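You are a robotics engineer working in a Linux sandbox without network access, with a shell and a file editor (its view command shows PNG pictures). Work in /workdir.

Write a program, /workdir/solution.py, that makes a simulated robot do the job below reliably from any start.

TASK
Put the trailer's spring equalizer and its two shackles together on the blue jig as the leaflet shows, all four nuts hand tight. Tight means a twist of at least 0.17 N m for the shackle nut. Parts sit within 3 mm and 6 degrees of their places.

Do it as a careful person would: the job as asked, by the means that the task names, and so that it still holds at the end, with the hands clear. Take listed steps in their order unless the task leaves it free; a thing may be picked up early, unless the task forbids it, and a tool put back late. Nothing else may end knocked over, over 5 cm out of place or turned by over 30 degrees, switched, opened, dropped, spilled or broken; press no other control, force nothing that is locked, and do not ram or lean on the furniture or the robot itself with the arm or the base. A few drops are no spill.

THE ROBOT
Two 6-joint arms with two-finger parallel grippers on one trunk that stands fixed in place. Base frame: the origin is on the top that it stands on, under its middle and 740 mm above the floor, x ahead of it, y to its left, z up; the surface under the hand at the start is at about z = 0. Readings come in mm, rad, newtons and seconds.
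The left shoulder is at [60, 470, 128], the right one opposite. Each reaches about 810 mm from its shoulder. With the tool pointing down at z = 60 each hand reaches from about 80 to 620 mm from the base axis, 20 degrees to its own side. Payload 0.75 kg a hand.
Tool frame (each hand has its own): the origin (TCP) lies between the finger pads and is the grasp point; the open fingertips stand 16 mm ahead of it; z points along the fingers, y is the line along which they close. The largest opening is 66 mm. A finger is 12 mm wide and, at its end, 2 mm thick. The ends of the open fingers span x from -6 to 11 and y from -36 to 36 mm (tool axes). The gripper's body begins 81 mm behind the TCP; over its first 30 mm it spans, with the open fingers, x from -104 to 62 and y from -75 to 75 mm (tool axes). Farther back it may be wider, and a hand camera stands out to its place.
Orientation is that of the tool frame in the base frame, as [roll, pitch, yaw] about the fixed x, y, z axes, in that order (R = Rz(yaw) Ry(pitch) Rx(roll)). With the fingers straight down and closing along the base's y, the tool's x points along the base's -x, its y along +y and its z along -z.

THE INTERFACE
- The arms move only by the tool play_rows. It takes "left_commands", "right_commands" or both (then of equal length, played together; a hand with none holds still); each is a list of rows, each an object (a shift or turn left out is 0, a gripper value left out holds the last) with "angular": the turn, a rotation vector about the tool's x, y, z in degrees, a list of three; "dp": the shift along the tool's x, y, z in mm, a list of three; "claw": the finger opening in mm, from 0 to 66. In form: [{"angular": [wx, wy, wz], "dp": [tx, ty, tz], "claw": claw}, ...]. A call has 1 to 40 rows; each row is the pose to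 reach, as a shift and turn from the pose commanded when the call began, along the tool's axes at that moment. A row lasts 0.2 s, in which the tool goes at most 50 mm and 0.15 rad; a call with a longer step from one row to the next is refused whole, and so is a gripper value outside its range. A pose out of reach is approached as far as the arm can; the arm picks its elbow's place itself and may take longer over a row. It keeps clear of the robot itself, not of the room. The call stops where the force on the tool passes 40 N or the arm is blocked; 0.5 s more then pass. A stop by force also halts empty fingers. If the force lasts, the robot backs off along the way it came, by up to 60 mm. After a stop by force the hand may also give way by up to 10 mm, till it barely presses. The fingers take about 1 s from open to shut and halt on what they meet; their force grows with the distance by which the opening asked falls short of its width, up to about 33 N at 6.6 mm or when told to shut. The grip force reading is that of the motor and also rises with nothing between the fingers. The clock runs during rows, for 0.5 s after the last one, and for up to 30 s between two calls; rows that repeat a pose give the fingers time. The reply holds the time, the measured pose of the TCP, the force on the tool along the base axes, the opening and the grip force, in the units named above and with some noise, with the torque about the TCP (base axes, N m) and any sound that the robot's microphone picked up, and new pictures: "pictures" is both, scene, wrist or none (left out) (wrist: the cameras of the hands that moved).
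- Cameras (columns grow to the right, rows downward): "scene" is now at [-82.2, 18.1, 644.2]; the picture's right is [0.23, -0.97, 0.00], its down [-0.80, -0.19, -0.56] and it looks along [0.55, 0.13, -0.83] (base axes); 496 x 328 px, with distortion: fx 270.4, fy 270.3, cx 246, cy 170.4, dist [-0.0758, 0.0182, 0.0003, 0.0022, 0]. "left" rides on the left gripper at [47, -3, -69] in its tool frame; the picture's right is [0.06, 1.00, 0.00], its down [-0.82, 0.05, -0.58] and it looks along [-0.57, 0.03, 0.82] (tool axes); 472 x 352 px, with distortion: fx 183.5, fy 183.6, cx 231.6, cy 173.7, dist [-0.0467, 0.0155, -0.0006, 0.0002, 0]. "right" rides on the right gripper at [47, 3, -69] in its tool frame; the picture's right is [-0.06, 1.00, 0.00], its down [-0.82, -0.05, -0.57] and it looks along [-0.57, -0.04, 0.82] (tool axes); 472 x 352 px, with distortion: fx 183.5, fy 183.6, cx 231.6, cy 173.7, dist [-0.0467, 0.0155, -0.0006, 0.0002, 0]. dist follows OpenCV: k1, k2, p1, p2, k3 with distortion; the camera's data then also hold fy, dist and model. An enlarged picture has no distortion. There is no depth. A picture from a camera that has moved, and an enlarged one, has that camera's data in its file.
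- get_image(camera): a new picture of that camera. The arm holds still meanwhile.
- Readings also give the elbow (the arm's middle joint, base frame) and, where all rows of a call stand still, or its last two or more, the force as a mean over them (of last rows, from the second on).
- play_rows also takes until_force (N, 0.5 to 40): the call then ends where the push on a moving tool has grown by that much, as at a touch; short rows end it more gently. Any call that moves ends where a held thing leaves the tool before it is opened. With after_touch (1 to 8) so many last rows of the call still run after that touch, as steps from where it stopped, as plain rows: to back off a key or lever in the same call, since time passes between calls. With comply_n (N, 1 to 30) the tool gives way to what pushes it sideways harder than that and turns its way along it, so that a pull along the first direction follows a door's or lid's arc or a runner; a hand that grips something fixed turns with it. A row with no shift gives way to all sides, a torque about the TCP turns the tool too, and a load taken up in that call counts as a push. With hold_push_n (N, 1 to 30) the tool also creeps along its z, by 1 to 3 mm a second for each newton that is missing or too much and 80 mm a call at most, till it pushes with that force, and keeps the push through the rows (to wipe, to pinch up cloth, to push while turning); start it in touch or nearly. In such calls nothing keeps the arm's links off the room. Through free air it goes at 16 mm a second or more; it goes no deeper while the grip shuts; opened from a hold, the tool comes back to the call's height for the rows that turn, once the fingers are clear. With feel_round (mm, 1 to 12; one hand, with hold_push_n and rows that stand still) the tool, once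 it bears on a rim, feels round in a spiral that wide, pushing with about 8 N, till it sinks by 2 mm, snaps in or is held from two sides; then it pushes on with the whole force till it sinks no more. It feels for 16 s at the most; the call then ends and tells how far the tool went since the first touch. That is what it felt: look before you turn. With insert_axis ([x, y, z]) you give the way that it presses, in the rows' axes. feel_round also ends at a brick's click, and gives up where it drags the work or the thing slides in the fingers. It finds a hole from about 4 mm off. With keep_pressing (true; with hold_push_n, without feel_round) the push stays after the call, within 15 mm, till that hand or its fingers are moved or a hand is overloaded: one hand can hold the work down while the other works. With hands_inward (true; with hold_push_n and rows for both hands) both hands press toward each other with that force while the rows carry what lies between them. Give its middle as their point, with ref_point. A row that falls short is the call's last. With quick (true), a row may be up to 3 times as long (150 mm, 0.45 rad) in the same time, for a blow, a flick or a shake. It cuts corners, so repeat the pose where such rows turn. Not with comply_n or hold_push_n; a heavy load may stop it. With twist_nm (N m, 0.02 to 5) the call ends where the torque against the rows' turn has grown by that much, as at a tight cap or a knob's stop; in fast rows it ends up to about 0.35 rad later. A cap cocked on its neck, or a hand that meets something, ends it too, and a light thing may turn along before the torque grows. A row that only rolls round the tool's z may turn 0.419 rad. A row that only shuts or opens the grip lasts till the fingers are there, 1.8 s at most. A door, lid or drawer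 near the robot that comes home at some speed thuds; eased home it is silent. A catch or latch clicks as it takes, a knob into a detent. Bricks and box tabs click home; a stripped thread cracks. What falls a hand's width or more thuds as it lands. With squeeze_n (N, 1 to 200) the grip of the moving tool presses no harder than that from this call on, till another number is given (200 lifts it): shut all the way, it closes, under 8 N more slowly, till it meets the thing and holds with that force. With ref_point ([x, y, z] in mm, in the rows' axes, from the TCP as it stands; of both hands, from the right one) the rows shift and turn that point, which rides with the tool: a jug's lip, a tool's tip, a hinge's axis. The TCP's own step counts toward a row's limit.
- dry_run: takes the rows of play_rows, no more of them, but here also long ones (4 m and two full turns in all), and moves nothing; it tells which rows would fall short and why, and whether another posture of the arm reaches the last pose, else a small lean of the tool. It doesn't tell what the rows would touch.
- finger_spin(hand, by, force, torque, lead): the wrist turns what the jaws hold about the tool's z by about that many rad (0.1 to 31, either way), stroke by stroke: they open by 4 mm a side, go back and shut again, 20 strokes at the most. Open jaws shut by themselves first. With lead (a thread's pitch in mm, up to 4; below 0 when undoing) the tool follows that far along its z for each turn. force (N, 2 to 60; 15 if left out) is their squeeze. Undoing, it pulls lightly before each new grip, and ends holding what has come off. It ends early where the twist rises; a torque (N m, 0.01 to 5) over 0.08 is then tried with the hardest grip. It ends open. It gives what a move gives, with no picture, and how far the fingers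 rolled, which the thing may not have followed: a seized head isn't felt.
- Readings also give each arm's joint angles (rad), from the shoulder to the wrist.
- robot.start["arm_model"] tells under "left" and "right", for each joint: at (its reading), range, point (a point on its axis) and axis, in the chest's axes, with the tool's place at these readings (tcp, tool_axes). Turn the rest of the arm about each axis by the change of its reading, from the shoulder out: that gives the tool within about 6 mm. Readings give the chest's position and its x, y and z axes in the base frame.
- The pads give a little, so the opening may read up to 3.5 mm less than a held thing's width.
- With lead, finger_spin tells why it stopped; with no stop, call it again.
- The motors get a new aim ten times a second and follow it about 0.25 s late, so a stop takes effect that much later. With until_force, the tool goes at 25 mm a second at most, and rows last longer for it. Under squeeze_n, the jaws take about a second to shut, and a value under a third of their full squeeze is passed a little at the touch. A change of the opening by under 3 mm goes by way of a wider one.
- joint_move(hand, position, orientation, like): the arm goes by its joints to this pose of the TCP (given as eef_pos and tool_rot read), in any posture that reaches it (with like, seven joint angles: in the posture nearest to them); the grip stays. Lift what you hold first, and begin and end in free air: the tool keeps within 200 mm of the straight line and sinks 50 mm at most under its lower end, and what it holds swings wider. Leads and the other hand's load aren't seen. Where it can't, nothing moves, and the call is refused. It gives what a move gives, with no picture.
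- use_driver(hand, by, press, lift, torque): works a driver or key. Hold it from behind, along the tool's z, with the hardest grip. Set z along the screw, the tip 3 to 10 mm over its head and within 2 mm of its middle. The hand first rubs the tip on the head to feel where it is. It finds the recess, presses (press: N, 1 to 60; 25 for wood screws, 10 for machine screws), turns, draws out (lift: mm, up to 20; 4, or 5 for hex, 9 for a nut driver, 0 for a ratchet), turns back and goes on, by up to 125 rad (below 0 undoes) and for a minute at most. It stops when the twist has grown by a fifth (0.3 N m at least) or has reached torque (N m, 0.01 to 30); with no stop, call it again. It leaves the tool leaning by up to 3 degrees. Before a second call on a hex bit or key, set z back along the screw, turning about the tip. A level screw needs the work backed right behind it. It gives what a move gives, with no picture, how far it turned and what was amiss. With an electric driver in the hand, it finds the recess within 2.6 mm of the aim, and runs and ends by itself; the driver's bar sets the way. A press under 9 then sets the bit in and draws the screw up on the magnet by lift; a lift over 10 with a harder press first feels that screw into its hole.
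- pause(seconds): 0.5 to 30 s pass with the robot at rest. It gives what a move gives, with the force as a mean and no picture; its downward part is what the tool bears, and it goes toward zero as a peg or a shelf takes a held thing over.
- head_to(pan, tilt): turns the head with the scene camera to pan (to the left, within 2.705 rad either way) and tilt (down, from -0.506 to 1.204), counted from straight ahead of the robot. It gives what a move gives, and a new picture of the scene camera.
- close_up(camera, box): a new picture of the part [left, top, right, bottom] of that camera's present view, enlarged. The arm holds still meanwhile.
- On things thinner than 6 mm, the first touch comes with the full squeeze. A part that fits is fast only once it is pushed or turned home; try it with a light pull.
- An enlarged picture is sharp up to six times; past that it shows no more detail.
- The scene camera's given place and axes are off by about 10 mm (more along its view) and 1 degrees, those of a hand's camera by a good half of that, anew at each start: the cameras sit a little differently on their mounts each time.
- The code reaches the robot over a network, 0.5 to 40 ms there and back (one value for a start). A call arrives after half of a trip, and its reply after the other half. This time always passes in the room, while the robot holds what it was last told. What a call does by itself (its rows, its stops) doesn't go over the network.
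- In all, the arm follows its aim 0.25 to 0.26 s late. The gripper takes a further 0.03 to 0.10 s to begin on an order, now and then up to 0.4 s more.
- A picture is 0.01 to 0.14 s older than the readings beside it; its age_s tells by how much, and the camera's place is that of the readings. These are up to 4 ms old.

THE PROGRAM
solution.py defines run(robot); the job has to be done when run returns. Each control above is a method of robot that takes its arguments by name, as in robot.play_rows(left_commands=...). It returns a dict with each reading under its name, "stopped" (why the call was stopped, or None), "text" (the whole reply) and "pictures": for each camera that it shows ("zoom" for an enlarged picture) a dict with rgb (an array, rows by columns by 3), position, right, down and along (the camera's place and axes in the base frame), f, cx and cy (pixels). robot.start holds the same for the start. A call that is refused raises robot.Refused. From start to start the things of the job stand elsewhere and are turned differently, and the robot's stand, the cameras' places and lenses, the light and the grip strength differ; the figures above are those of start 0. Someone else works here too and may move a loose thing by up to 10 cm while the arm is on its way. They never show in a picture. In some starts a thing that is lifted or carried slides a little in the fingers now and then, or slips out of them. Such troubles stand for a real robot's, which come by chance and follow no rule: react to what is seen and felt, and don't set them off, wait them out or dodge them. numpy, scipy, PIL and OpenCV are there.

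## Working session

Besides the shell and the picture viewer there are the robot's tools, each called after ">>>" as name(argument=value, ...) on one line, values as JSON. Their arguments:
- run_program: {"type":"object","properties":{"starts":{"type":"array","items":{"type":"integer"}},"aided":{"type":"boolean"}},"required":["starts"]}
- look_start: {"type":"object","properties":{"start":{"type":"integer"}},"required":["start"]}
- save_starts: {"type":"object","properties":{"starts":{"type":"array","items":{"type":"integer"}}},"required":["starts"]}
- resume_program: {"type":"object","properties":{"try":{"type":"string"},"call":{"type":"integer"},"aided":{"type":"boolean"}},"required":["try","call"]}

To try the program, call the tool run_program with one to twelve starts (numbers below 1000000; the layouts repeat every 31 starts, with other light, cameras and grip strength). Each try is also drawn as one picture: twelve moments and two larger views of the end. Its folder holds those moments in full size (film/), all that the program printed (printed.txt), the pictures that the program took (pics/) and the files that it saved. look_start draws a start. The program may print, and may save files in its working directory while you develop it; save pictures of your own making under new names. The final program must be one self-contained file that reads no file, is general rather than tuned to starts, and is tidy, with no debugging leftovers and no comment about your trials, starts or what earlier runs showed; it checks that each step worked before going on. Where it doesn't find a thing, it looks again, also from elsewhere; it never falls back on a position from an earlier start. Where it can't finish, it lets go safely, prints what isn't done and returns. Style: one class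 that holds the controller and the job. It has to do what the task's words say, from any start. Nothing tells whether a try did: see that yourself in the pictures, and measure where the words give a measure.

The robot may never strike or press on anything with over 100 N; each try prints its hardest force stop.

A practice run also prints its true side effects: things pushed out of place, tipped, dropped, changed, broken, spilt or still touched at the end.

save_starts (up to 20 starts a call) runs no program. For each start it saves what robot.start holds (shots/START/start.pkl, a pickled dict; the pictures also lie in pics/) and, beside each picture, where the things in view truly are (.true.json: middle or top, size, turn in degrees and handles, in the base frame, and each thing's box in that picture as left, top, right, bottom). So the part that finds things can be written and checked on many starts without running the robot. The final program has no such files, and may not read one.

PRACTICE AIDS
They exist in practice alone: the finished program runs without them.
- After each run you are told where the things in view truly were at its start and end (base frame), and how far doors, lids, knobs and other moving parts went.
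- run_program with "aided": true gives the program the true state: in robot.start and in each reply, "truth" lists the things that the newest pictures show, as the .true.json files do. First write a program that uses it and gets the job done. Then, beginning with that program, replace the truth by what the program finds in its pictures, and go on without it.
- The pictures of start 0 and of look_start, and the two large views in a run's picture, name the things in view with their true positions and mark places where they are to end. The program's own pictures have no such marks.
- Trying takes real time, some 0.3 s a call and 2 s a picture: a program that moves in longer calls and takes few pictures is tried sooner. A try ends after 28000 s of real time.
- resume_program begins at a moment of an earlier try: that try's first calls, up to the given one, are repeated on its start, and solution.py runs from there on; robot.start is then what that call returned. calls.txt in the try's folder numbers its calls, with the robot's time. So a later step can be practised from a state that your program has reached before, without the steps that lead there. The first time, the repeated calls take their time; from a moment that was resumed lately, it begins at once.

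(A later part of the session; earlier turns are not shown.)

```bash
cd /workdir && cat src/c_parts.py src/e_arm.py src/f_plan.py
```

```text
# ---------------------------------------------------------------- the hand, the jig and the parts
# Lengths are in mm. The jig's frame has its origin on the table under the middle of the blue plate,
# x towards the leaflet and z up.

PINCH = np.array([3.5, 0, 12])
NUT_IN_HAND = np.array([0.7, 0, 14.5])
WIDE_OPEN = 66.0
TIGHT_TWIST = 0.17  # N m
BOARD_TOP, PLATE_TOP = 9.0, 19.0
BOLT_X, BOLT_Y, PIN_X = (10.0, -56.0), (73.0, -73.0), 50.0
LINK_PLATE, LINK_HEIGHT, HALF_SPAN = 15.0, 83.0, 33.0


def finger_section(z, side, width):
    """The four corners of a finger's cross section, in the tool's frame."""
    left, right, inner, outer = (np.interp(z, [-81, -34, 16], ends) for ends in
                                 ([-19, -18.3, -1.55], [19, 18.6, 8.55], [5, 4.5, -0.07], [25, 24.5, 1.5]))
    return np.array([(x, side * (y + width / 2), z) for x in (left, right) for y in (inner, outer)])


@lru_cache(maxsize=16)
def fingers(width):
    solids = [hull(np.concatenate([finger_section(z, side, width) for z in (16, -34, -60)]), 0.5) for side in (-1, 1)]
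    form = shape(*solids)
    tips = form.edges[:, 2] > -14
    form.edges, form.creased = form.edges[tips], form.creased[tips]
    return form


@lru_cache(maxsize=16)
def hand_balls(width):
    """The hand and wrist as balls (x, y, z, radius) in the tool's frame; the last is the camera."""
    balls = []
    for side in (-1, 1):
        for z in (16, 10, 3, -5, -14, -24, -34, -46, -58, -70):
            corners = finger_section(z, side, width)
            balls += [(*p, 0) for p in np.r_[corners, (corners[:2] + corners[2:]) / 2]]
    balls += [(x, y, -96, 19) for x in (-18, 18) for y in (-62, -37, -12, 12, 37, 62)]
    balls += [(-50, 0, -125, 22), (-82, -11, -118, 27), (-82, 11, -118, 27)] + [(0, 0, z, 42) for z in (-135, -170, -205)]
    return np.array(balls + [(52, 0, -72, 15)])


def ball_grid(xs, ys, zs, radius):
    return np.array([(x, y, z, radius) for x in xs for y in ys for z in zs], float)


def pin(x, low, high, radius=7.0, chamfer=1.4):
    return solid([(x, 0)], [(radius, low), (radius, high - chamfer), (radius - chamfer, high)], spacing=1.0)


def link_shape():
    ends = (-HALF_SPAN, HALF_SPAN)
    return shape(solid([(x, 0) for x in ends], [(16, 9), (16, LINK_PLATE)]),
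                 *[rod(x, 0, 11.5, 0, 9) for x in ends], *[pin(x, LINK_PLATE, LINK_HEIGHT) for x in ends])


def equalizer_shape():
    """Three tubes between two thin plates, without the edges along which they merge."""
    centres = np.array([(0, BOLT_Y[0]), (0, BOLT_Y[1]), (PIN_X - BOLT_X[0], 0)])
    out = 16.1 * unit([centres[0, 1], centres[2, 0]])
    left = np.array([centres[2] + out, centres[0] + out, centres[0] - [11.35, 0]])
    core, holes = np.r_[left, left[::-1] * [1, -1]], [(x, y, 11.55) for x, y in centres]
    plates = [solid(core, [(0, z), (0, z + 3)], holes, rounded=False) for z in (-22, 19)]
    tubes = [rod(x, y, 16.1, -22, 22, bore) for x, y, bore in holes]
    filled = solid(core, [(0, -30), (0, 30)], rounded=False)
    for body in plates + tubes:
        from_centre = norm(body.edges[:, None, :2] - centres, axis=2).min(1)
        merged = (solid_distance(filled, body.edges[:, :3]) < -0.1) & (abs(body.edges[:, 2]) > 21.9)
        body.edges = body.edges[from_centre > 16 if len(body.core) > 1 else (from_centre < 14) | ~merged]
    return shape(*plates, *tubes)


def nut_shape(chamfer=1.0):
    """A hexagon whose corners are turned off towards its round faces."""
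    prism = solid(12.7 * circle(6), [(0, -6), (0, 6)], [(0, 0, 7.4)], rounded=False, spacing=1.0)
    core = rod(0, 0, 10.9, -6, 6)
    core.edges = core.edges[abs(core.edges[:, 2]) > 5.99]
    beyond = np.maximum(0, norm(prism.edges[:, :2], axis=1) - 11)
    prism.edges[:, 2] *= 1 - chamfer * beyond / 6
    return shape(prism, core)


def grips(point, width, headings, tilts=(0, 15, 30, 38, 45, 53), cost=0.0, spare=22, final=True, lying=0):
    """Ways to pinch a point of an upright or lying part from above: turned to headings, then tilted about the closing line.

    A grip that isn't final only serves to stand the part somewhere else.
    """
    rotations = [(turn(-X * lying * DEG) @ turn(Z * a * DEG) @ turn(Y * (np.pi + tilt * DEG)), tilt)
                 for a in headings for tilt in sorted({*tilts, *np.negative(tilts)})]
    return [Record(frame=pose(rotation, point) @ pose(None, -PINCH), width=width, opening=width + spare,
                   cost=cost + (tilt / 30) ** 2, final=final) for rotation, tilt in rotations]


def kind(name, colour, form, balls, holes, turns, two_sided, ways, towing=(), lying=None, drop=0.0, speed=300.0, droop=0.0):
    """A kind of part. It looks the same after each of so many turns about z and, if two sided, upside down.

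    It rests upright or tipped about x by the angle lying. It is carried at speed, makes the shoulder droop (rad)
    and is let go at the height drop over its seat. The towing grips serve where there is no room for the others.
    """
    symmetries = [pose(turn(Z * 2 * np.pi * k / turns) @ turn(X * np.pi * flip))
                  for flip in range(1 + two_sided) for k in range(turns)]
    rests = [turn(Z * yaw * DEG) for yaw in range(0, 360 // turns, 15)]
    if lying:
        rests += [turn(Z * yaw * DEG) @ turn(X * lying * DEG) for yaw in range(0, 180 if two_sided else 360, 15)]
    return Record(name=name, colour=colour, shape=form, balls=balls, symmetries=np.array(symmetries), rests=rests,
                  grips=ways, towing=towing, drop=drop, speed=speed, droop=droop,
                  feet=np.array([(x, y, form.low[2]) for x, y in holes]))


ENDS = [(-HALF_SPAN, 0), (HALF_SPAN, 0)]
LINK = kind("link", "grey", link_shape(),
            np.r_[ball_grid((-33, 0, 33), [0], [14], 16), ball_grid((-33, 33), [0], (36, 50, 63, 76), 8)],
            ENDS, 2, False, grips((HALF_SPAN, 0, 62), 14, (90, 270)), grips((0, 6, 12), 6, (0, 180), (0, 15, 30), lying=90),
            lying=98, speed=240, droop=0.004)
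BUSHING = kind("bushing", "yellow", shape(rod(0, 0, 11, -22, 22, 7.5)), ball_grid([0], [0], (-12, 0, 12), 12),
               [(0, 0)], 24, True, grips((0, 0, 8), 22, [0]),
               grips((0, 0, 0), 22, [90], (0, 15), lying=90) + grips((0, 0, 0), 43, [0], spare=16, lying=90), lying=90)
EQUALIZER = kind("equalizer", "grey", equalizer_shape(),
                 np.r_[ball_grid([0], np.linspace(-73, 73, 7), (-8, 8), 17), ball_grid([20], (-36, 36), (-8, 8), 17),
                       ball_grid([40], [0], (-8, 8), 17)],
                 [(0, BOLT_Y[0]), (0, BOLT_Y[1]), (PIN_X - BOLT_X[0], 0)], 1, True,
                 grips((10, 0, 15), 43, (90, 270), (0, 8, 15), spare=9),
                 [way for y in BOLT_Y for way in grips((0, y, 14), 32, np.sign(y) * 14 + np.r_[90, 270], (0, 15, 30, 45))],
                 drop=25, speed=190, droop=0.016)
STRAP = kind("strap", "grey", shape(solid(ENDS, [(16, -3), (16, 3)], [(x, y, 7.6) for x, y in ENDS])),
             ball_grid((-42, -21, 0, 21, 42), (-10, 10), [0], 5), ENDS, 2, True,
             grips((0, 0, 0), 32, [0], (0, 15, 30)) + grips((0, 0, 2), 32, [0], (0, 15), cost=3), drop=2)
WASHER = kind("washer", "yellow", shape(rod(0, 0, 14.5, -1.5, 1.5, 8.0)), ball_grid((-8, 8), (-8, 8), [0], 4),
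              [(0, 0)], 24, True,
              grips((0, 0, 0.5), 29, [0], (0, 8, 15, 30)) + grips((0, 0, 2.5), 29, [0], (0, 8), cost=3), drop=4)
NUT = kind("nut", "yellow", nut_shape(), ball_grid((-5, 5), (-5, 5), [0], 7), [(0, 0)], 6, True,
           grips((NUT_IN_HAND[0] - PINCH[0], 0, 1), 22, [0], [0]) + grips((0, 0, 1), 22, [0], final=False)
           + [way for x in (-4, 4) for way in grips((x, 0, 3), 22, [0], (0, 30, 45), cost=4, final=False)]
           + grips((0, 0, 1), 25, [90], (38, 45, 53), cost=2, final=False),
           grips((0, 5, 0), 12, [0], (0, 15, 30), lying=90), lying=90)
KINDS = [LINK, BUSHING, EQUALIZER, STRAP, WASHER, NUT]

JIG = shape(block(-79.6, 79.6, -104.5, 104.5, PLATE_TOP - 9, PLATE_TOP),
            block(-72.96, -48.67, -37.19, 37.19, PLATE_TOP, PLATE_TOP + 0.05),
            *[rod(x, y, 17.17, PLATE_TOP, PLATE_TOP + 6.1, 13.85) for x in BOLT_X for y in BOLT_Y],
            rod(PIN_X, 0, 15.1, PLATE_TOP, PLATE_TOP + 15.1), pin(PIN_X, PLATE_TOP + 15.1, PLATE_TOP + 67.2, 6.95, 1))
JIG_TOP = shape(JIG.solids[1], *JIG.solids[-2:])  # its label and its pin
BOARD = shape(block(-195, 135, -400, 400, BOARD_TOP - 0.5, BOARD_TOP, spacing=3))
PEGS = shape(*[rod(x, y, 5.25, BOARD_TOP, BOARD_TOP + 14) for x, y in
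               ((-15, 320), (-75, 320), (-135, 320), (-155, 260), (-155, 195), (-155, 130))])
RESTS = shape(*[block(-76, -34, y - 6, y + 6, 0, 17) for y in (-165, -220, -275, -330)],
              *[block(30, 80, y - 12, y + 12, 0, 19) for y in (-175, -240)])
LEAFLET = shape(hull([(x, y, z) for x, z in ((155, 0), (300, 0), (207, 330), (300, 330)) for y in (-221, 221)], 50))
GROUND = shape(block(-195, 135, -400, 400, -20, BOARD_TOP - 3, 500), block(-900, 900, -900, 900, -200, -3, 500))
TABLE = shape(block(-80, 720, -620, 620, -1, 0, 100))
MAST = hull([(x - z / 4, y, z) for x, y in 30 * circle(8) for z in (0, 480)], 20)
ROBOT = shape(rod(0, 0, 55, 0, 15), MAST, *[rod(60, side, 68, 0, 150) for side in (-470, 470)],
              *[hull([(60 + x, side + y, z) for x, y in 110 * circle(8, np.pi / 8) for z in (0, 8)], 20) for side in (-470, 470)])
KEEP_OUT = shape(solid([(0, 0)], [(46, 0), (58, 30), (58, 54)]), MAST,
                 *[solid([(104, side - 30), (104, side + 30), (41, side + 46), (0, side), (41, side - 46)],
                         [(41, 0), (68, 36), (68, 88)]) for side in (-470, 470)])


def level(places):
    """The height of what lies under places: a rest, the jig's plate, the board or the table."""
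    flat = np.asarray(places)[..., :2]
    blocks = [*RESTS.solids, JIG.solids[0], BOARD]
    return np.select([((b.low[:2] < flat) & (flat < b.high[:2])).all(-1) for b in blocks], [b.high[2] for b in blocks], 0.0)


def sunk(form, frame):
    """The point of a shape that is deepest in the ground, and how deep; below zero if it is in the air."""
    rim = apply(frame, form.edges[:, :3])
    depths = level(rim) - rim[:, 2]
    return rim[depths.argmax()], depths.max()


def seats():
    """The places of the parts in the leaflet's order, each with the height over it at which the part goes on."""
    shoulder, tips = PLATE_TOP + LINK_PLATE, PLATE_TOP + LINK_HEIGHT
    bolts, pairs = [(x, y) for x in BOLT_X for y in BOLT_Y], [(np.mean(BOLT_X), y) for y in BOLT_Y]
    steps = [(LINK, pairs, PLATE_TOP, PLATE_TOP + 6), (BUSHING, [(PIN_X, 0)], shoulder, JIG.high[2]),
             (BUSHING, bolts, shoulder, tips), (EQUALIZER, [(BOLT_X[0], 0)], shoulder, tips),
             (STRAP, pairs, shoulder + 44, tips), (WASHER, bolts, shoulder + 50, tips), (NUT, bolts, shoulder + 53, tips)]
    frames = [(sort, pose(None, (x, y, foot - sort.shape.low[2])), top - foot)
              for sort, places, foot, top in steps for x, y in places]
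    return [Record(kind=sort, frame=frame, seen=frame, entry=entry, final=True) for sort, frame, entry in frames]


def top_of(part):
    return apply(part.frame, part.kind.shape.edges[:, :3])[:, 2].max()


def coincide(part, other):
    """Whether a part takes up much of the same room as another."""
    rim = apply(inv(other.frame) @ part.frame, part.kind.shape.edges[::3, :3])
    return np.mean(shape_distance(other.kind.shape, rim) < 2.5) > 0.3


def behind_jig(part):
    """Whether a part lies where the leaflet and the growing assembly will shut it in."""
    return part.frame[0, 3] > JIG.high[0] - 15 and abs(part.frame[1, 3]) < JIG.high[1]


def misfit(part, frame):
    """How far a part is from a frame: to the side, upwards, and by which angle."""
    relative = inv(frame) @ part.frame
    cosines = abs(np.diag(relative)[[0, 2] if len(part.kind.feet) > 1 else [2]])
    return norm(relative[:2, 3]), relative[2, 3], np.arccos(min(*cosines, 1))


# ---------------------------------------------------------------- the arms

SHOULDERS = {"left": (60.0, 470.0, 128.2), "right": (60.0, -470.0, 128.2)}
JOINTS = [(2, (0, 0, 0)), (1, (0, 0, 0)), (1, (59.55, 0, 300)), (2, (0, 0, 300)), (1, (0, 0, 0)), (2, (0, 0, 199.8))]
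LOWEST = np.array([-2.9, -1.6, 0.45, -2.0, 0.22, -2.95])
HIGHEST = np.array([2.9, 1.17, 2.85, 2.0, 2.1, 2.95])
RESERVE = np.array([0.04, 0.04, 0.17, 0.04, 0.04, 0.1])  # what the joints can do beyond the range that plans use
PARKED = np.array([0, -0.28, 1.7, 0, 1.72, 0])
ROW_TIME, ROW_TURN = 0.2, 0.4
SHOULDER_STIFFNESS = 265e3  # N mm per rad
PLAY = np.array([3, 20, 8, 3, 3, 3]) / 1000  # how far friction lets each joint trail its aim
USUAL_SAG = (0, 0.022, 0.007, 0, 0, 0)
LEARNING = np.array([0.3, 0.7, 0.2, 0.45, 0.3, 0.45])
HEAD_POSES = [(0, 1.1), (0.6, 1.0), (-0.6, 1.0)]
CALIBRATION_LOOKS = [(0, 15, 0, 230), (60, 30, 25, 230), (120, 15, -10, 260), (20, 40, -30, 210), (-60, 25, -25, 290),
                     (-120, 25, 10, 220), (-30, 35, 30, 230), (0, 20, 0, 300), (90, 25, 0, 220), (-90, 25, 0, 250)]
MODEL_SPREAD = np.r_[0.02, 0.02, 0.02, 0.05, 0.05, 0.05, 20, 20, 1, 6, 6, 6, 0.015, 0.015, 0.015]


def tool_at(angles):
    """Tool frames, seen from the shoulder, for any array of joint angles."""
    frame = np.eye(4)
    for angle, (axis, offset) in zip(np.moveaxis(np.asarray(angles, float), -1, 0), JOINTS):
        a, b = (axis + 1) % 3, (axis + 2) % 3
        link = np.tile(pose(None, offset), angle.shape + (1, 1))
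        link[..., a, a] = link[..., b, b] = np.cos(angle)
        link[..., b, a], link[..., a, b] = np.sin(angle), -np.sin(angle)
        frame = frame @ link
    return frame


def angles_for(frames):
    """Joint angles, elbow up, for tool frames seen from the shoulder; the elbow is straight if they are too far."""
    upper, lower, hand = (norm(JOINTS[k][1]) for k in (2, 3, 5))
    crook = angle_between(JOINTS[2][1], Z)
    x, y, z = np.moveaxis(frames[..., :3, 3] - hand * frames[..., :3, 2], -1, 0)
    span = np.sqrt(x * x + y * y + z * z)
    lift = np.arccos(np.clip((upper ** 2 + span ** 2 - lower ** 2) / (2 * upper * span), -1, 1))
    bend = np.arccos(np.clip((span ** 2 - upper ** 2 - lower ** 2) / (2 * upper * lower), -1, 1))
    angles = np.zeros(span.shape + (6,))
    angles[..., :3] = np.stack([np.arctan2(y, x), np.arctan2(np.hypot(x, y), z) - lift - crook, bend + crook], -1)
    rest = np.swapaxes(tool_at(angles)[..., :3, :3], -1, -2) @ frames[..., :3, :3]
    angles[..., 3] = np.arctan2(rest[..., 1, 2], rest[..., 0, 2])
    angles[..., 4] = np.arccos(np.clip(rest[..., 2, 2], -1, 1))
    angles[..., 5] = np.arctan2(rest[..., 2, 1], -rest[..., 2, 0])
    return angles


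def within_limits(angles, reserve=0.0):
    return ((angles > LOWEST - reserve) & (angles < HIGHEST + reserve)).all(-1)


def play_of(arm):
    """How far each joint trails its aim; friction grows with the load."""
    return PLAY + (arm.held.kind.droop if arm.held else 0) * np.array([0, 0.45, 0.15, 0, 0, 0])


def easy_bend(part):
    """With an elbow straighter than this, holding this part or none, mere friction may read as a collision."""
    return 0.7 + (20 * part.kind.droop if part else 0)


def set_model(arm, model):
    """Take over an arm's joint offsets, the shift of its shoulder and that of its camera."""
    arm.model, arm.offsets = model, model[:6]
    arm.base, arm.mount = shifted(arm.given_base, model[6:9]), nudged(arm.given_mount, model[9:])


def tool_of(arm, angles=None):
    """Where the tool truly is, in the jig's frame, at these motor angles."""
    return arm.base @ tool_at((arm.angles if angles is None else angles) + arm.offsets)


def motors_for(arm, frames):
    return angles_for(inv(arm.base) @ frames) - arm.offsets


def point_rates(arm, angles, points):
    """How points of the tool move with each joint: an array of points by axes by joints, in mm/rad."""
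    moved = [apply(frame, points) for frame in tool_of(arm, angles + 1e-4 * np.r_[np.zeros((1, 6)), np.eye(6)])]
    return np.moveaxis(np.array(moved[1:]) - moved[0], 0, -1) / 1e-4


def add_sighting(arm, view, found, angles):
    """Improve an arm's model by a sight of the jig or, with no angles, of its own fingers."""
    doubt = inv(found.information + np.diag([1e-4] * 3 + [1.0] * 3)) + np.diag([0.3 ** 2] * 3 + [0.003 ** 2] * 3)
    arm.sightings.append((angles, inv(view.frame) @ found.frame, np.linalg.cholesky(inv(doubt)).T))

    def misses(model):
        set_model(arm, model)
        return np.concatenate([model / MODEL_SPREAD] + [
            weight @ gap(np.eye(4), (np.eye(4) if motors is None else tool_of(arm, motors)) @ arm.mount @ seen)
            for motors, seen, weight in arm.sightings])

    set_model(arm, least_squares(misses, arm.model, x_scale=MODEL_SPREAD, loss="soft_l1", f_scale=2, max_nfev=8).x)


# ---------------------------------------------------------------- room to move

def clearance(obstacles, frames, balls):
    """For each frame, the room (up to 30 mm) between the obstacles and the balls that ride on it."""
    points = np.einsum("...ij,kj->...ki", frames[..., :3, :3], balls[:, :3]) + frames[..., None, :3, 3]
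    radii = np.broadcast_to(balls[:, 3], points.shape[:-1])
    room = np.full(radii.shape, 30.0)
    for form, frame in obstacles:
        local = apply(inv(frame), points)
        near = np.nonzero(np.maximum(form.low - local, local - form.high).max(-1) - radii < room)
        if len(near[0]):
            room[near] = np.minimum(room[near], shape_distance(form, local[near]) - radii[near])
    return room.min(-1)


def leeway(arm, angles, width=WIDE_OPEN):
    """For each posture, the room between the hand and the zone round the robot's body that the arms refuse to enter."""
    balls = hand_balls(round(width))[:-1].copy()
    balls[:, 3] += np.clip(-2 - balls[:, 2] / 6, 0, 9)
    return clearance([(KEEP_OUT, inv(arm.shoulder))], tool_at(angles), balls)


def carried(balls, frame):
    return np.c_[apply(frame, balls[:, :3]), balls[:, 3]]


def between(start, end, step=12.0):
    """Joint angles on the way from start to end, about step (mm) apart at the hand."""
    count = int(norm((end - start) * [550, 550, 400, 220, 220, 110]) / step) + 1
    return np.linspace(start, end, count + 1)[1:]


def raised(arm, tool, height, radius=None, bend=0.0):
    """The posture for a tool frame at no less than a height, drawn in or out as reach, radius or the elbow's bend ask."""
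    frame = inv(arm.base) @ tool
    frame[2, 3] = max(frame[2, 3], height - arm.base[2, 3])
    outward = frame[:3, 3] * [1, 1, 0]
    pulls = np.array(sorted(range(-60, 200, 12), key=abs)) + (norm(outward) - radius if radius else 0)
    options = angles_for(np.array([shifted(frame, -pull * unit(outward)) for pull in pulls])) - arm.offsets
    return next((option for option in options if within_limits(option) and option[2] > bend and leeway(arm, option) > 6),
                np.clip(options[0], LOWEST - RESERVE, HIGHEST + RESERVE))


def backed(tool, height):
    """The tool frame drawn back along its fingers till it is that much higher."""
    return tool @ pose(None, Z * height / tool[2, 2])


def leaning(arm, frame, degrees):
    """The frame tipped about its origin, with its top towards an arm's shoulder."""
    across = np.cross(unit((frame[:3, 3] - arm.base[:3, 3]) * [1, 1, 0]), Z)
    return nudged(frame, np.r_[0, 0, 0, across * degrees * DEG])


def vantage(arm, point, height, twist=0, lean=0, aside=0):
    """The tool frame from which the hand's camera sees a point from a height over it (angles in degrees)."""
    facing = heading(point - arm.base[:3, 3]) + aside * DEG
    rotation = turn(Z * facing) @ turn(-Y * lean * DEG) @ turn(Z * twist * DEG) @ turn(Y * np.pi)
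    along = rotation @ unit([-0.15, 0, 1])
    return pose(rotation, point + along * height / along[2] - rotation @ arm.mount[:3, 3])


def route(arm, start, end, balls, obstacles):
    """Corners of a short way between two postures that keeps clear of the obstacles, and its least room."""
    def room(angles):
        return np.minimum(clearance(obstacles, tool_of(arm, angles), balls), leeway(arm, angles) + 12)

    ends, at_ends = tool_of(arm, np.array([start, end])), room(np.array([start, end]))
    bends = np.minimum([start[2], end[2]], easy_bend(arm.held) + 0.1) - 0.01
    best = None
    for height, radius in [(0, None)] + [(h, r) for h in (90, 130, 170, 210, 260, 320) for r in (None, 400, 300)]:
        corners = [start, *[raised(arm, tool, height, bend=bend) for tool, bend in zip(ends, bends)], end]
        if radius:
            corners.insert(2, raised(arm, tool_of(arm, (corners[1] + corners[2]) / 2), height, radius))
        way = np.concatenate([between(a, b) for a, b in zip(corners, corners[1:])])
        from_ends = norm(tool_of(arm, way)[:, None, :2, 3] - ends[:, :2, 3], axis=2)
        spare = (room(way) - np.minimum((at_ends - 3 + 0.25 * from_ends).min(1), 24)).min()
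        if best is None or spare > best[1]:
            best = corners[1:], spare
        if spare >= 0:
            break
    return best
```

```bash
cd /workdir && cat src/g_control.py src/h_see.py
```

```text
# ---------------------------------------------------------------- the controller and the job

class Assembler:
    def __init__(self, robot):
        self.robot = robot
        self.base = self.head = self.leaflet = np.eye(4)
        self.seats, self.parts, self.empty_places = seats(), [], []
        self.jig_found = self.surveyed = self.upset = False
        self.lenses = dict(robot.start["pictures"])
        self.arms = [Record(name=name, shoulder=pose(None, place), sag=np.array(USUAL_SAG), held=None, sightings=[],
                            sought=np.eye(4), letdowns=[], mishaps=0,
                            calibrated=False, in_step=False, parked=False, shut=False)
                     for name, place in SHOULDERS.items()]
        self.take_readings(robot.start)
        for arm in self.arms:
            arm.aim, arm.given_base = arm.angles.copy(), arm.shoulder
            arm.given_mount = inv(arm.shoulder @ tool_at(arm.angles)) @ camera_frame(self.lenses[arm.name])
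            set_model(arm, np.zeros(15))

    # ------------------------------------------------------------ moving

    def take_readings(self, reply):
        for arm in self.arms:
            rotation = Rotation.from_euler("xyz", reply[arm.name + "_tool_rot"]).as_matrix()
            arm.angles = angles_for(inv(arm.shoulder) @ pose(rotation, reply[arm.name + "_eef_pos"]))
            arm.width = reply[arm.name + "_width"]
            arm.torque = -rotation[:, 2] @ reply[arm.name + "_ft_torque"]
        return reply

    def play(self, arm, aims, claw=None, **options):
        """Send the motors through these aims, one a row. True if a twist that was asked for ended it."""
        aims, false_alarms = np.array(aims), 0
        while len(aims):
            steps = inv(tool_at(arm.aim)) @ tool_at(aims[:40])
            rows = [{"dp": step[:3, 3].tolist(), "angular": (turn_vector(step) / DEG).tolist()} for step in steps]
            if claw is not None:
                rows[0]["claw"], arm.shut = float(min(claw, WIDE_OPEN)), claw == 0
            reply = self.take_readings(self.robot.play_rows(**{arm.name + "_commands": rows}, **options))
            stopped = reply["stopped"] or ("out of reach" if "out of reach" in reply["text"] else None)
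            if not stopped:
                arm.aim, aims = aims[:40][-1], aims[40:]
                continue
            arm.aim, arm.in_step = arm.angles.copy(), False
            if "torque grew" in stopped:
                return True
            false_alarms += 1
            if "force on the tool" not in stopped or false_alarms > 3 or not self.outstretched_in_the_air(arm):
                raise RuntimeError(f"the {arm.name} arm did not get there ({stopped})")
            self.get_in_step(arm)
            aims = aims[norm(aims[:40] - arm.aim, axis=1).argmin():]
        return False

    def outstretched_in_the_air(self, arm):
        room = clearance(self.obstacles(arm.held), tool_of(arm), self.moving_balls(arm, arm.width))
        return arm.angles[2] < easy_bend(arm.held) + 0.1 and room > -2

    def get_in_step(self, arm):
        """Rows count from the last command, which is unknown at first and after a stop: set it anew."""
        if not arm.in_step:
            aim = arm.angles - arm.sag
            frame = arm.shoulder @ tool_at(aim)
            self.take_readings(self.robot.joint_move(
                hand=arm.name, position=frame[:3, 3].tolist(),
                orientation=Rotation.from_matrix(frame[:3, :3]).as_euler("xyz").tolist()))
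            arm.aim, arm.in_step = aim, True

    def glide(self, arm, corners, speed=100.0, claw=None, free=True):
        """Move through postures at about speed (mm/s), each motor leading by its play. Free moves teach the sag."""
        aims, here, ways = [], arm.angles, np.zeros(6)
        for corner in corners:
            waist, shoulder, elbow, forearm, wrist, roll = corner - here
            swing = np.hypot(abs(waist) + abs(forearm) + abs(roll), abs(shoulder + elbow) + abs(wrist))
            count = max(len(between(here, corner, speed * ROW_TIME / 1.4)), int(1.4 * swing / ROW_TURN) + 1)
            ways = np.where(abs(corner - here) > 0.0015, np.sign(corner - here), ways)
            shares = np.arange(1, count + 1) / count
            shares -= 0.4 * np.sin(2 * np.pi * shares) / (2 * np.pi)
            aims += list(here + np.outer(shares, corner - here) - arm.sag + ways * play_of(arm))
            here = corner
        self.play(arm, aims + [aims[-1], here - arm.sag], claw, quick=True)
        moved = abs(np.r_[ways[0], max(ways[1], -0.4), ways[2:]])
        arm.sag = np.clip(arm.sag + free * LEARNING * moved * (arm.angles - here), -0.06, 0.08)

    def settle(self, arm, goal, points, hover, tolerance=0.8, tries=5):
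        """Work the joints through their friction till points of the tool hover over their places in the goal frame.

        They hover so that lowering the shoulder, which disturbs no other joint, brings them home.
        Returns the sideways miss that is left.
        """
        target = motors_for(arm, goal)
        rates = point_rates(arm, target, points)
        rise = rates[:, 2].mean(0)
        sideways = (rates[:, :2] - rates[:, :2, 1:2] * rise / rise[1]).reshape(-1, 6)
        wrist = np.r_[sideways[:, 3:], 12 * np.eye(3)]
        for attempt in range(tries + 1):
            off = arm.angles - target
            miss = norm((sideways @ off).reshape(-1, 2), axis=1).max()
            if attempt == tries or (miss < tolerance and rise @ off > 0 and abs(np.delete(off, 1)).max() < 0.02):
                return miss
            wanted = np.where(abs(off) > [0.003, np.inf, 0.008, 0, 0, 0], 0, off)
            wanted[3:] = np.linalg.lstsq(wrist, np.r_[-sideways[:, :3] @ wanted[:3], 0, 0, 0], rcond=None)[0]
            if rise @ wanted < hover / 2:
                wanted[1] += (hover + 3 - rise @ wanted) / rise[1]
            self.glide(arm, [target + wanted], 40)

    def lower(self, arm, depth, push=5.0, enough=0.8):
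        """Lower the tool by the shoulder alone till it is nearly that much deeper or presses with about push (N)."""
        floor = tool_of(arm)[2, 3] - depth
        lever = -point_rates(arm, arm.angles, [PINCH])[0, 2, 1]
        strain = push * lever / SHOULDER_STIFFNESS
        for extra in (0, 0.4, 1.0):
            left = (tool_of(arm)[2, 3] - floor) / lever
            if left * lever < enough:
                break
            end = arm.aim.copy()
            lead = play_of(arm)[1] + min(left + extra * strain, max(left, strain))
            end[1] = max(end[1], arm.angles[1] - arm.sag[1] + lead)
            self.play(arm, np.linspace(arm.aim, end, 2 + int((end - arm.aim)[1] * lever / 5))[1:])

    def jiggle(self, arm):
        """Shake the fingertips by a few mm to all sides with the wrist, while the shoulder keeps pressing."""
        hand, legs = pose(None, JOINTS[5][1]), np.arange(12)
        sizes = 0.011 + arm.held.kind.droop + legs / 1500
        tips = np.c_[np.cos(3.8 * legs), np.sin(3.8 * legs), np.sin(1.1 * legs)] * sizes[:, None]
        frames = tool_at(arm.aim) @ inv(hand) @ [pose(turn(tip)) for tip in [*tips, 0 * Z]] @ hand
        self.play(arm, np.repeat(angles_for(frames), 2, axis=0))

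    def straight(self, arm, goal, speed=60.0, claw=None, free=True):
        """Move the tool to a frame along a straight line."""
        start = tool_of(arm)
        step = gap(start, goal)
        count = int(norm(step[:3]) / (speed * ROW_TIME)) + 1
        frames = np.array([nudged(start, step * share) for share in np.arange(1, count + 1) / count])
        self.glide(arm, np.clip(motors_for(arm, frames), LOWEST - RESERVE, HIGHEST + RESERVE), 400, claw, free)

    def grip(self, arm, claw, **options):
        """Open or shut the fingers while the arm relaxes where it is."""
        self.play(arm, [arm.angles - arm.sag], claw, **options)
        if claw == 0 or abs(arm.width - claw) > 2:
            self.play(arm, [arm.aim], claw)

    def obstacles(self, without=None):
        fixed = [(form, np.eye(4)) for form in (GROUND, JIG, PEGS, RESTS)] + [(LEAFLET, self.leaflet), (ROBOT, self.base)]
        return fixed + [(part.kind.shape, part.frame) for part in self.parts if part is not without]

    @staticmethod
    def moving_balls(arm, width):
        balls = hand_balls(round(width))
        return np.r_[balls, carried(arm.held.kind.balls, arm.in_hand)] if arm.held else balls

    def travel(self, arm, end, claw=None):
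        """Go to a posture round whatever stands in the way, with the other arm parked."""
        for other in self.arms:
            if other is not arm:
                self.park(other)
        corners, _ = route(arm, arm.angles, end, self.moving_balls(arm, max(arm.width, claw or 0)),
                           self.obstacles(arm.held))
        arm.parked = False
        self.glide(arm, corners, arm.held.kind.speed if arm.held else 340, claw)
        self.get_in_step(arm)

    def park(self, arm):
        if not arm.parked:
            self.travel(arm, PARKED)
            arm.parked = True

    def withdraw(self):
        """Swing the arms, which start above the work, out of the head camera's sight."""
        for arm in self.arms:
            self.glide(arm, [np.r_[arm.angles[0], PARKED[1:5], arm.angles[5]], PARKED], 260, WIDE_OPEN, free=False)
            self.get_in_step(arm)
            arm.parked = True

    # ------------------------------------------------------------ looking

    def enlarge(self, camera, directions):
        """An enlarged picture that takes in these directions (camera axes) as far as the camera sees them."""
        lens = self.lenses[camera]
        size = np.array(np.shape(lens["rgb"])[1::-1])
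        flat = directions[:, :2] / np.maximum(directions[:, 2:], 1e-3)
        pixels = np.clip(lens["f"] * flat + [lens["cx"], lens["cy"]], 0, size)
        half = size * np.clip((np.ptp(pixels, axis=0) / size).max(), 1 / 6, 1) / 2
        middle = np.clip((pixels.min(0) + pixels.max(0)) / 2, half, size - half)
        box = np.round(np.r_[middle - half, middle + half]).astype(int).tolist()
        return self.robot.close_up(camera=camera, box=box)["pictures"]["zoom"]

    def panorama(self, camera, f):
        """A wide and sharp view, put together from enlarged pictures."""
        tile = np.ptp(TABLE_SIGHT, axis=0) / (4, 3)
        boxes = [TABLE_SIGHT[0] + tile * np.add(corner, [[-0.04], [1.04]]) for corner in product(range(4), range(3))]
        return make_view(stitch([self.enlarge(camera, np.c_[box, [1, 1]]) for box in [TABLE_SIGHT] + boxes], f))

    def look(self, arm, points, margin=8.0):
        """A hand camera's view of points, set in the jig's frame."""
        points = (np.reshape(points, (-1, 1, 3)) + margin * np.r_[np.eye(3), -np.eye(3)]).reshape(-1, 3)
        view = make_view(self.enlarge(arm.name, apply(inv(tool_of(arm) @ arm.mount), points)))
        arm.angles = angles_for(inv(arm.shoulder) @ view.frame @ inv(arm.given_mount))
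        view.tool = tool_of(arm)
        view.frame, view.screens = view.tool @ arm.mount, [(fingers(round(arm.width)), view.tool, 1.0)]
        return view

    def find_jig(self):
        """Find the jig with the head camera; from then on, everything is reckoned in the jig's frame."""
        for pan, tilt in HEAD_POSES:
            self.take_readings(self.robot.head_to(pan=pan, tilt=tilt))
            wide = make_view(self.enlarge("scene", np.c_[TABLE_SIGHT, [1, 1]]))
            for place, yaw in blue_plates(wide):
                corners = apply(pose(turn(Z * yaw), place), box_corners(JIG) * 1.3)
                views = [make_view(self.enlarge("scene", apply(inv(wide.frame), corners))), wide]
                found = search(views, [(JIG, np.eye(4)), (BOARD, np.eye(4))],
                               [pose(turn(Z * (yaw + twist)), place) for twist in (0, -0.05, 0.05)],
                               (15, 15, 15, 0.03, 0.03, 0.05), 25, 10)
                if found.score > 0.4:
                    self.head = inv(found.frame)
                    self.base = inv(pose(turn(Z * heading(found.frame[:, 0])), found.frame[:3, 3] * [1, 1, 0]))
                    for arm in self.arms:
                        arm.given_base = self.base @ arm.shoulder
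                        set_model(arm, arm.model)
                    self.jig_found = True
                    return
        raise RuntimeError("the jig is not in sight")

    def sight_fingers(self, arm):
        view = self.look(arm, apply(tool_of(arm), [(4, -36, 12), (4, 36, 12)]), 14)
        view.frame, view.screens = arm.mount, []
        guesses = [pose(turn(Z * twist), arm.mount[:3, 2] * depth) for depth in (0, -5, 5, -10, 10, -15, 15)
                   for twist in (-0.015, 0.015)]
        found = search([view], [(fingers(round(arm.width)), np.eye(4))], guesses, (8, 8, 8, 0.02, 0.02, 0.03), 16, 2)
        if found.score > 0.5:
            add_sighting(arm, view, found, None)
        return found.score > 0.5

    def calibrate(self, arm):
        """Learn where an arm's tool and camera truly are, from sights of its fingers and of the jig."""
        seen, seen_fingers = 0, False
        for twist, lean, aside, height in CALIBRATION_LOOKS:
            self.travel(arm, raised(arm, vantage(arm, np.zeros(3), height, twist, lean, aside), 140), 50)
            view = self.look(arm, box_corners(JIG), 15)
            seen_fingers = seen_fingers or self.sight_fingers(arm)
            view.frame = view.tool @ arm.mount
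            rough = seen < 3
            guesses = [pose(turn(Z * a), Z * z) for z in (0, -10, 10) for a in (0, -0.05, 0.05, -0.1, 0.1)]
            found = search([view], [(JIG, np.eye(4))], guesses, (15, 15, 15, 0.08, 0.08, 0.08),
                           35 if rough else 15, 9 if rough else 5, enough=0.62)
            if found.score > 0.5:
                add_sighting(arm, view, found, motors_for(arm, view.tool))
                seen += 1
            if seen >= 6 and seen_fingers:
                arm.calibrated = True
                return
        raise RuntimeError(f"the {arm.name} hand's camera does not find the jig")

    def table_views(self):
        """Ever more views of the table: from the head, then from the hands."""
        for arm in self.arms:
            self.park(arm)
        for pan, tilt in HEAD_POSES:
            self.take_readings(self.robot.head_to(pan=pan, tilt=tilt))
            view = self.panorama("scene", 1000)
            view.frame, view.screens = self.head @ view.frame, [(p.kind.shape, p.frame, 0.5) for p in self.parts]
            found = search([view], [(JIG, np.eye(4)), (BOARD, np.eye(4))], [np.eye(4)], (8, 8, 8, 0.02, 0.02, 0.02), 20, 6)
            if found.score > 0.4:
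                view.frame = inv(found.frame) @ view.frame
            if not pan:
                self.leaflet = find_leaflet(view)
            view.screens = []
            yield view
        for arm, y, x in product(self.arms, (70, 290), (90, -90, -270)):
            if arm.calibrated:
                spot = np.array([x, np.sign(arm.base[1, 3]) * y, 0])
                self.travel(arm, self.clear_above(arm, vantage(arm, spot * [0.85, 1, 1], 290), WIDE_OPEN), WIDE_OPEN)
                yield self.look(arm, spot, 135)

    def missing(self, sort):
        return sum(seat.kind is sort for seat in self.seats) - sum(part.kind is sort for part in self.parts)

    def survey(self):
        """Find the loose parts anew, in as many views as it takes."""
        self.parts = [part for part in self.parts if part.seat or self.seat_under(part)]
        for view in self.table_views():
            fixed = view.screens + [(JIG_TOP, np.eye(4), 0.5), (LEAFLET, self.leaflet, 0), (ROBOT, self.base, 0)]
            known = None
            while known != len(self.parts):
                known, view.screens = len(self.parts), fixed + [(p.kind.shape, p.frame, 0.5) for p in self.parts]
                found = find_parts(view, [sort for sort in KINDS if self.missing(sort)], (TABLE, self.base))
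                for part in found:
                    part.merit -= 0.15 * sum(norm(part.frame[:3, 3] - place) < 15 for place in self.empty_places)
                for part in sorted(found, key=lambda option: -option.merit):
                    if part.merit > 0.8 and self.missing(part.kind) and not any(coincide(part, p) for p in self.parts):
                        self.parts.append(Record(kind=part.kind, frame=part.frame, seat=None, tight=False))
            if len(self.parts) == len(self.seats):
                break
        self.surveyed = True
```

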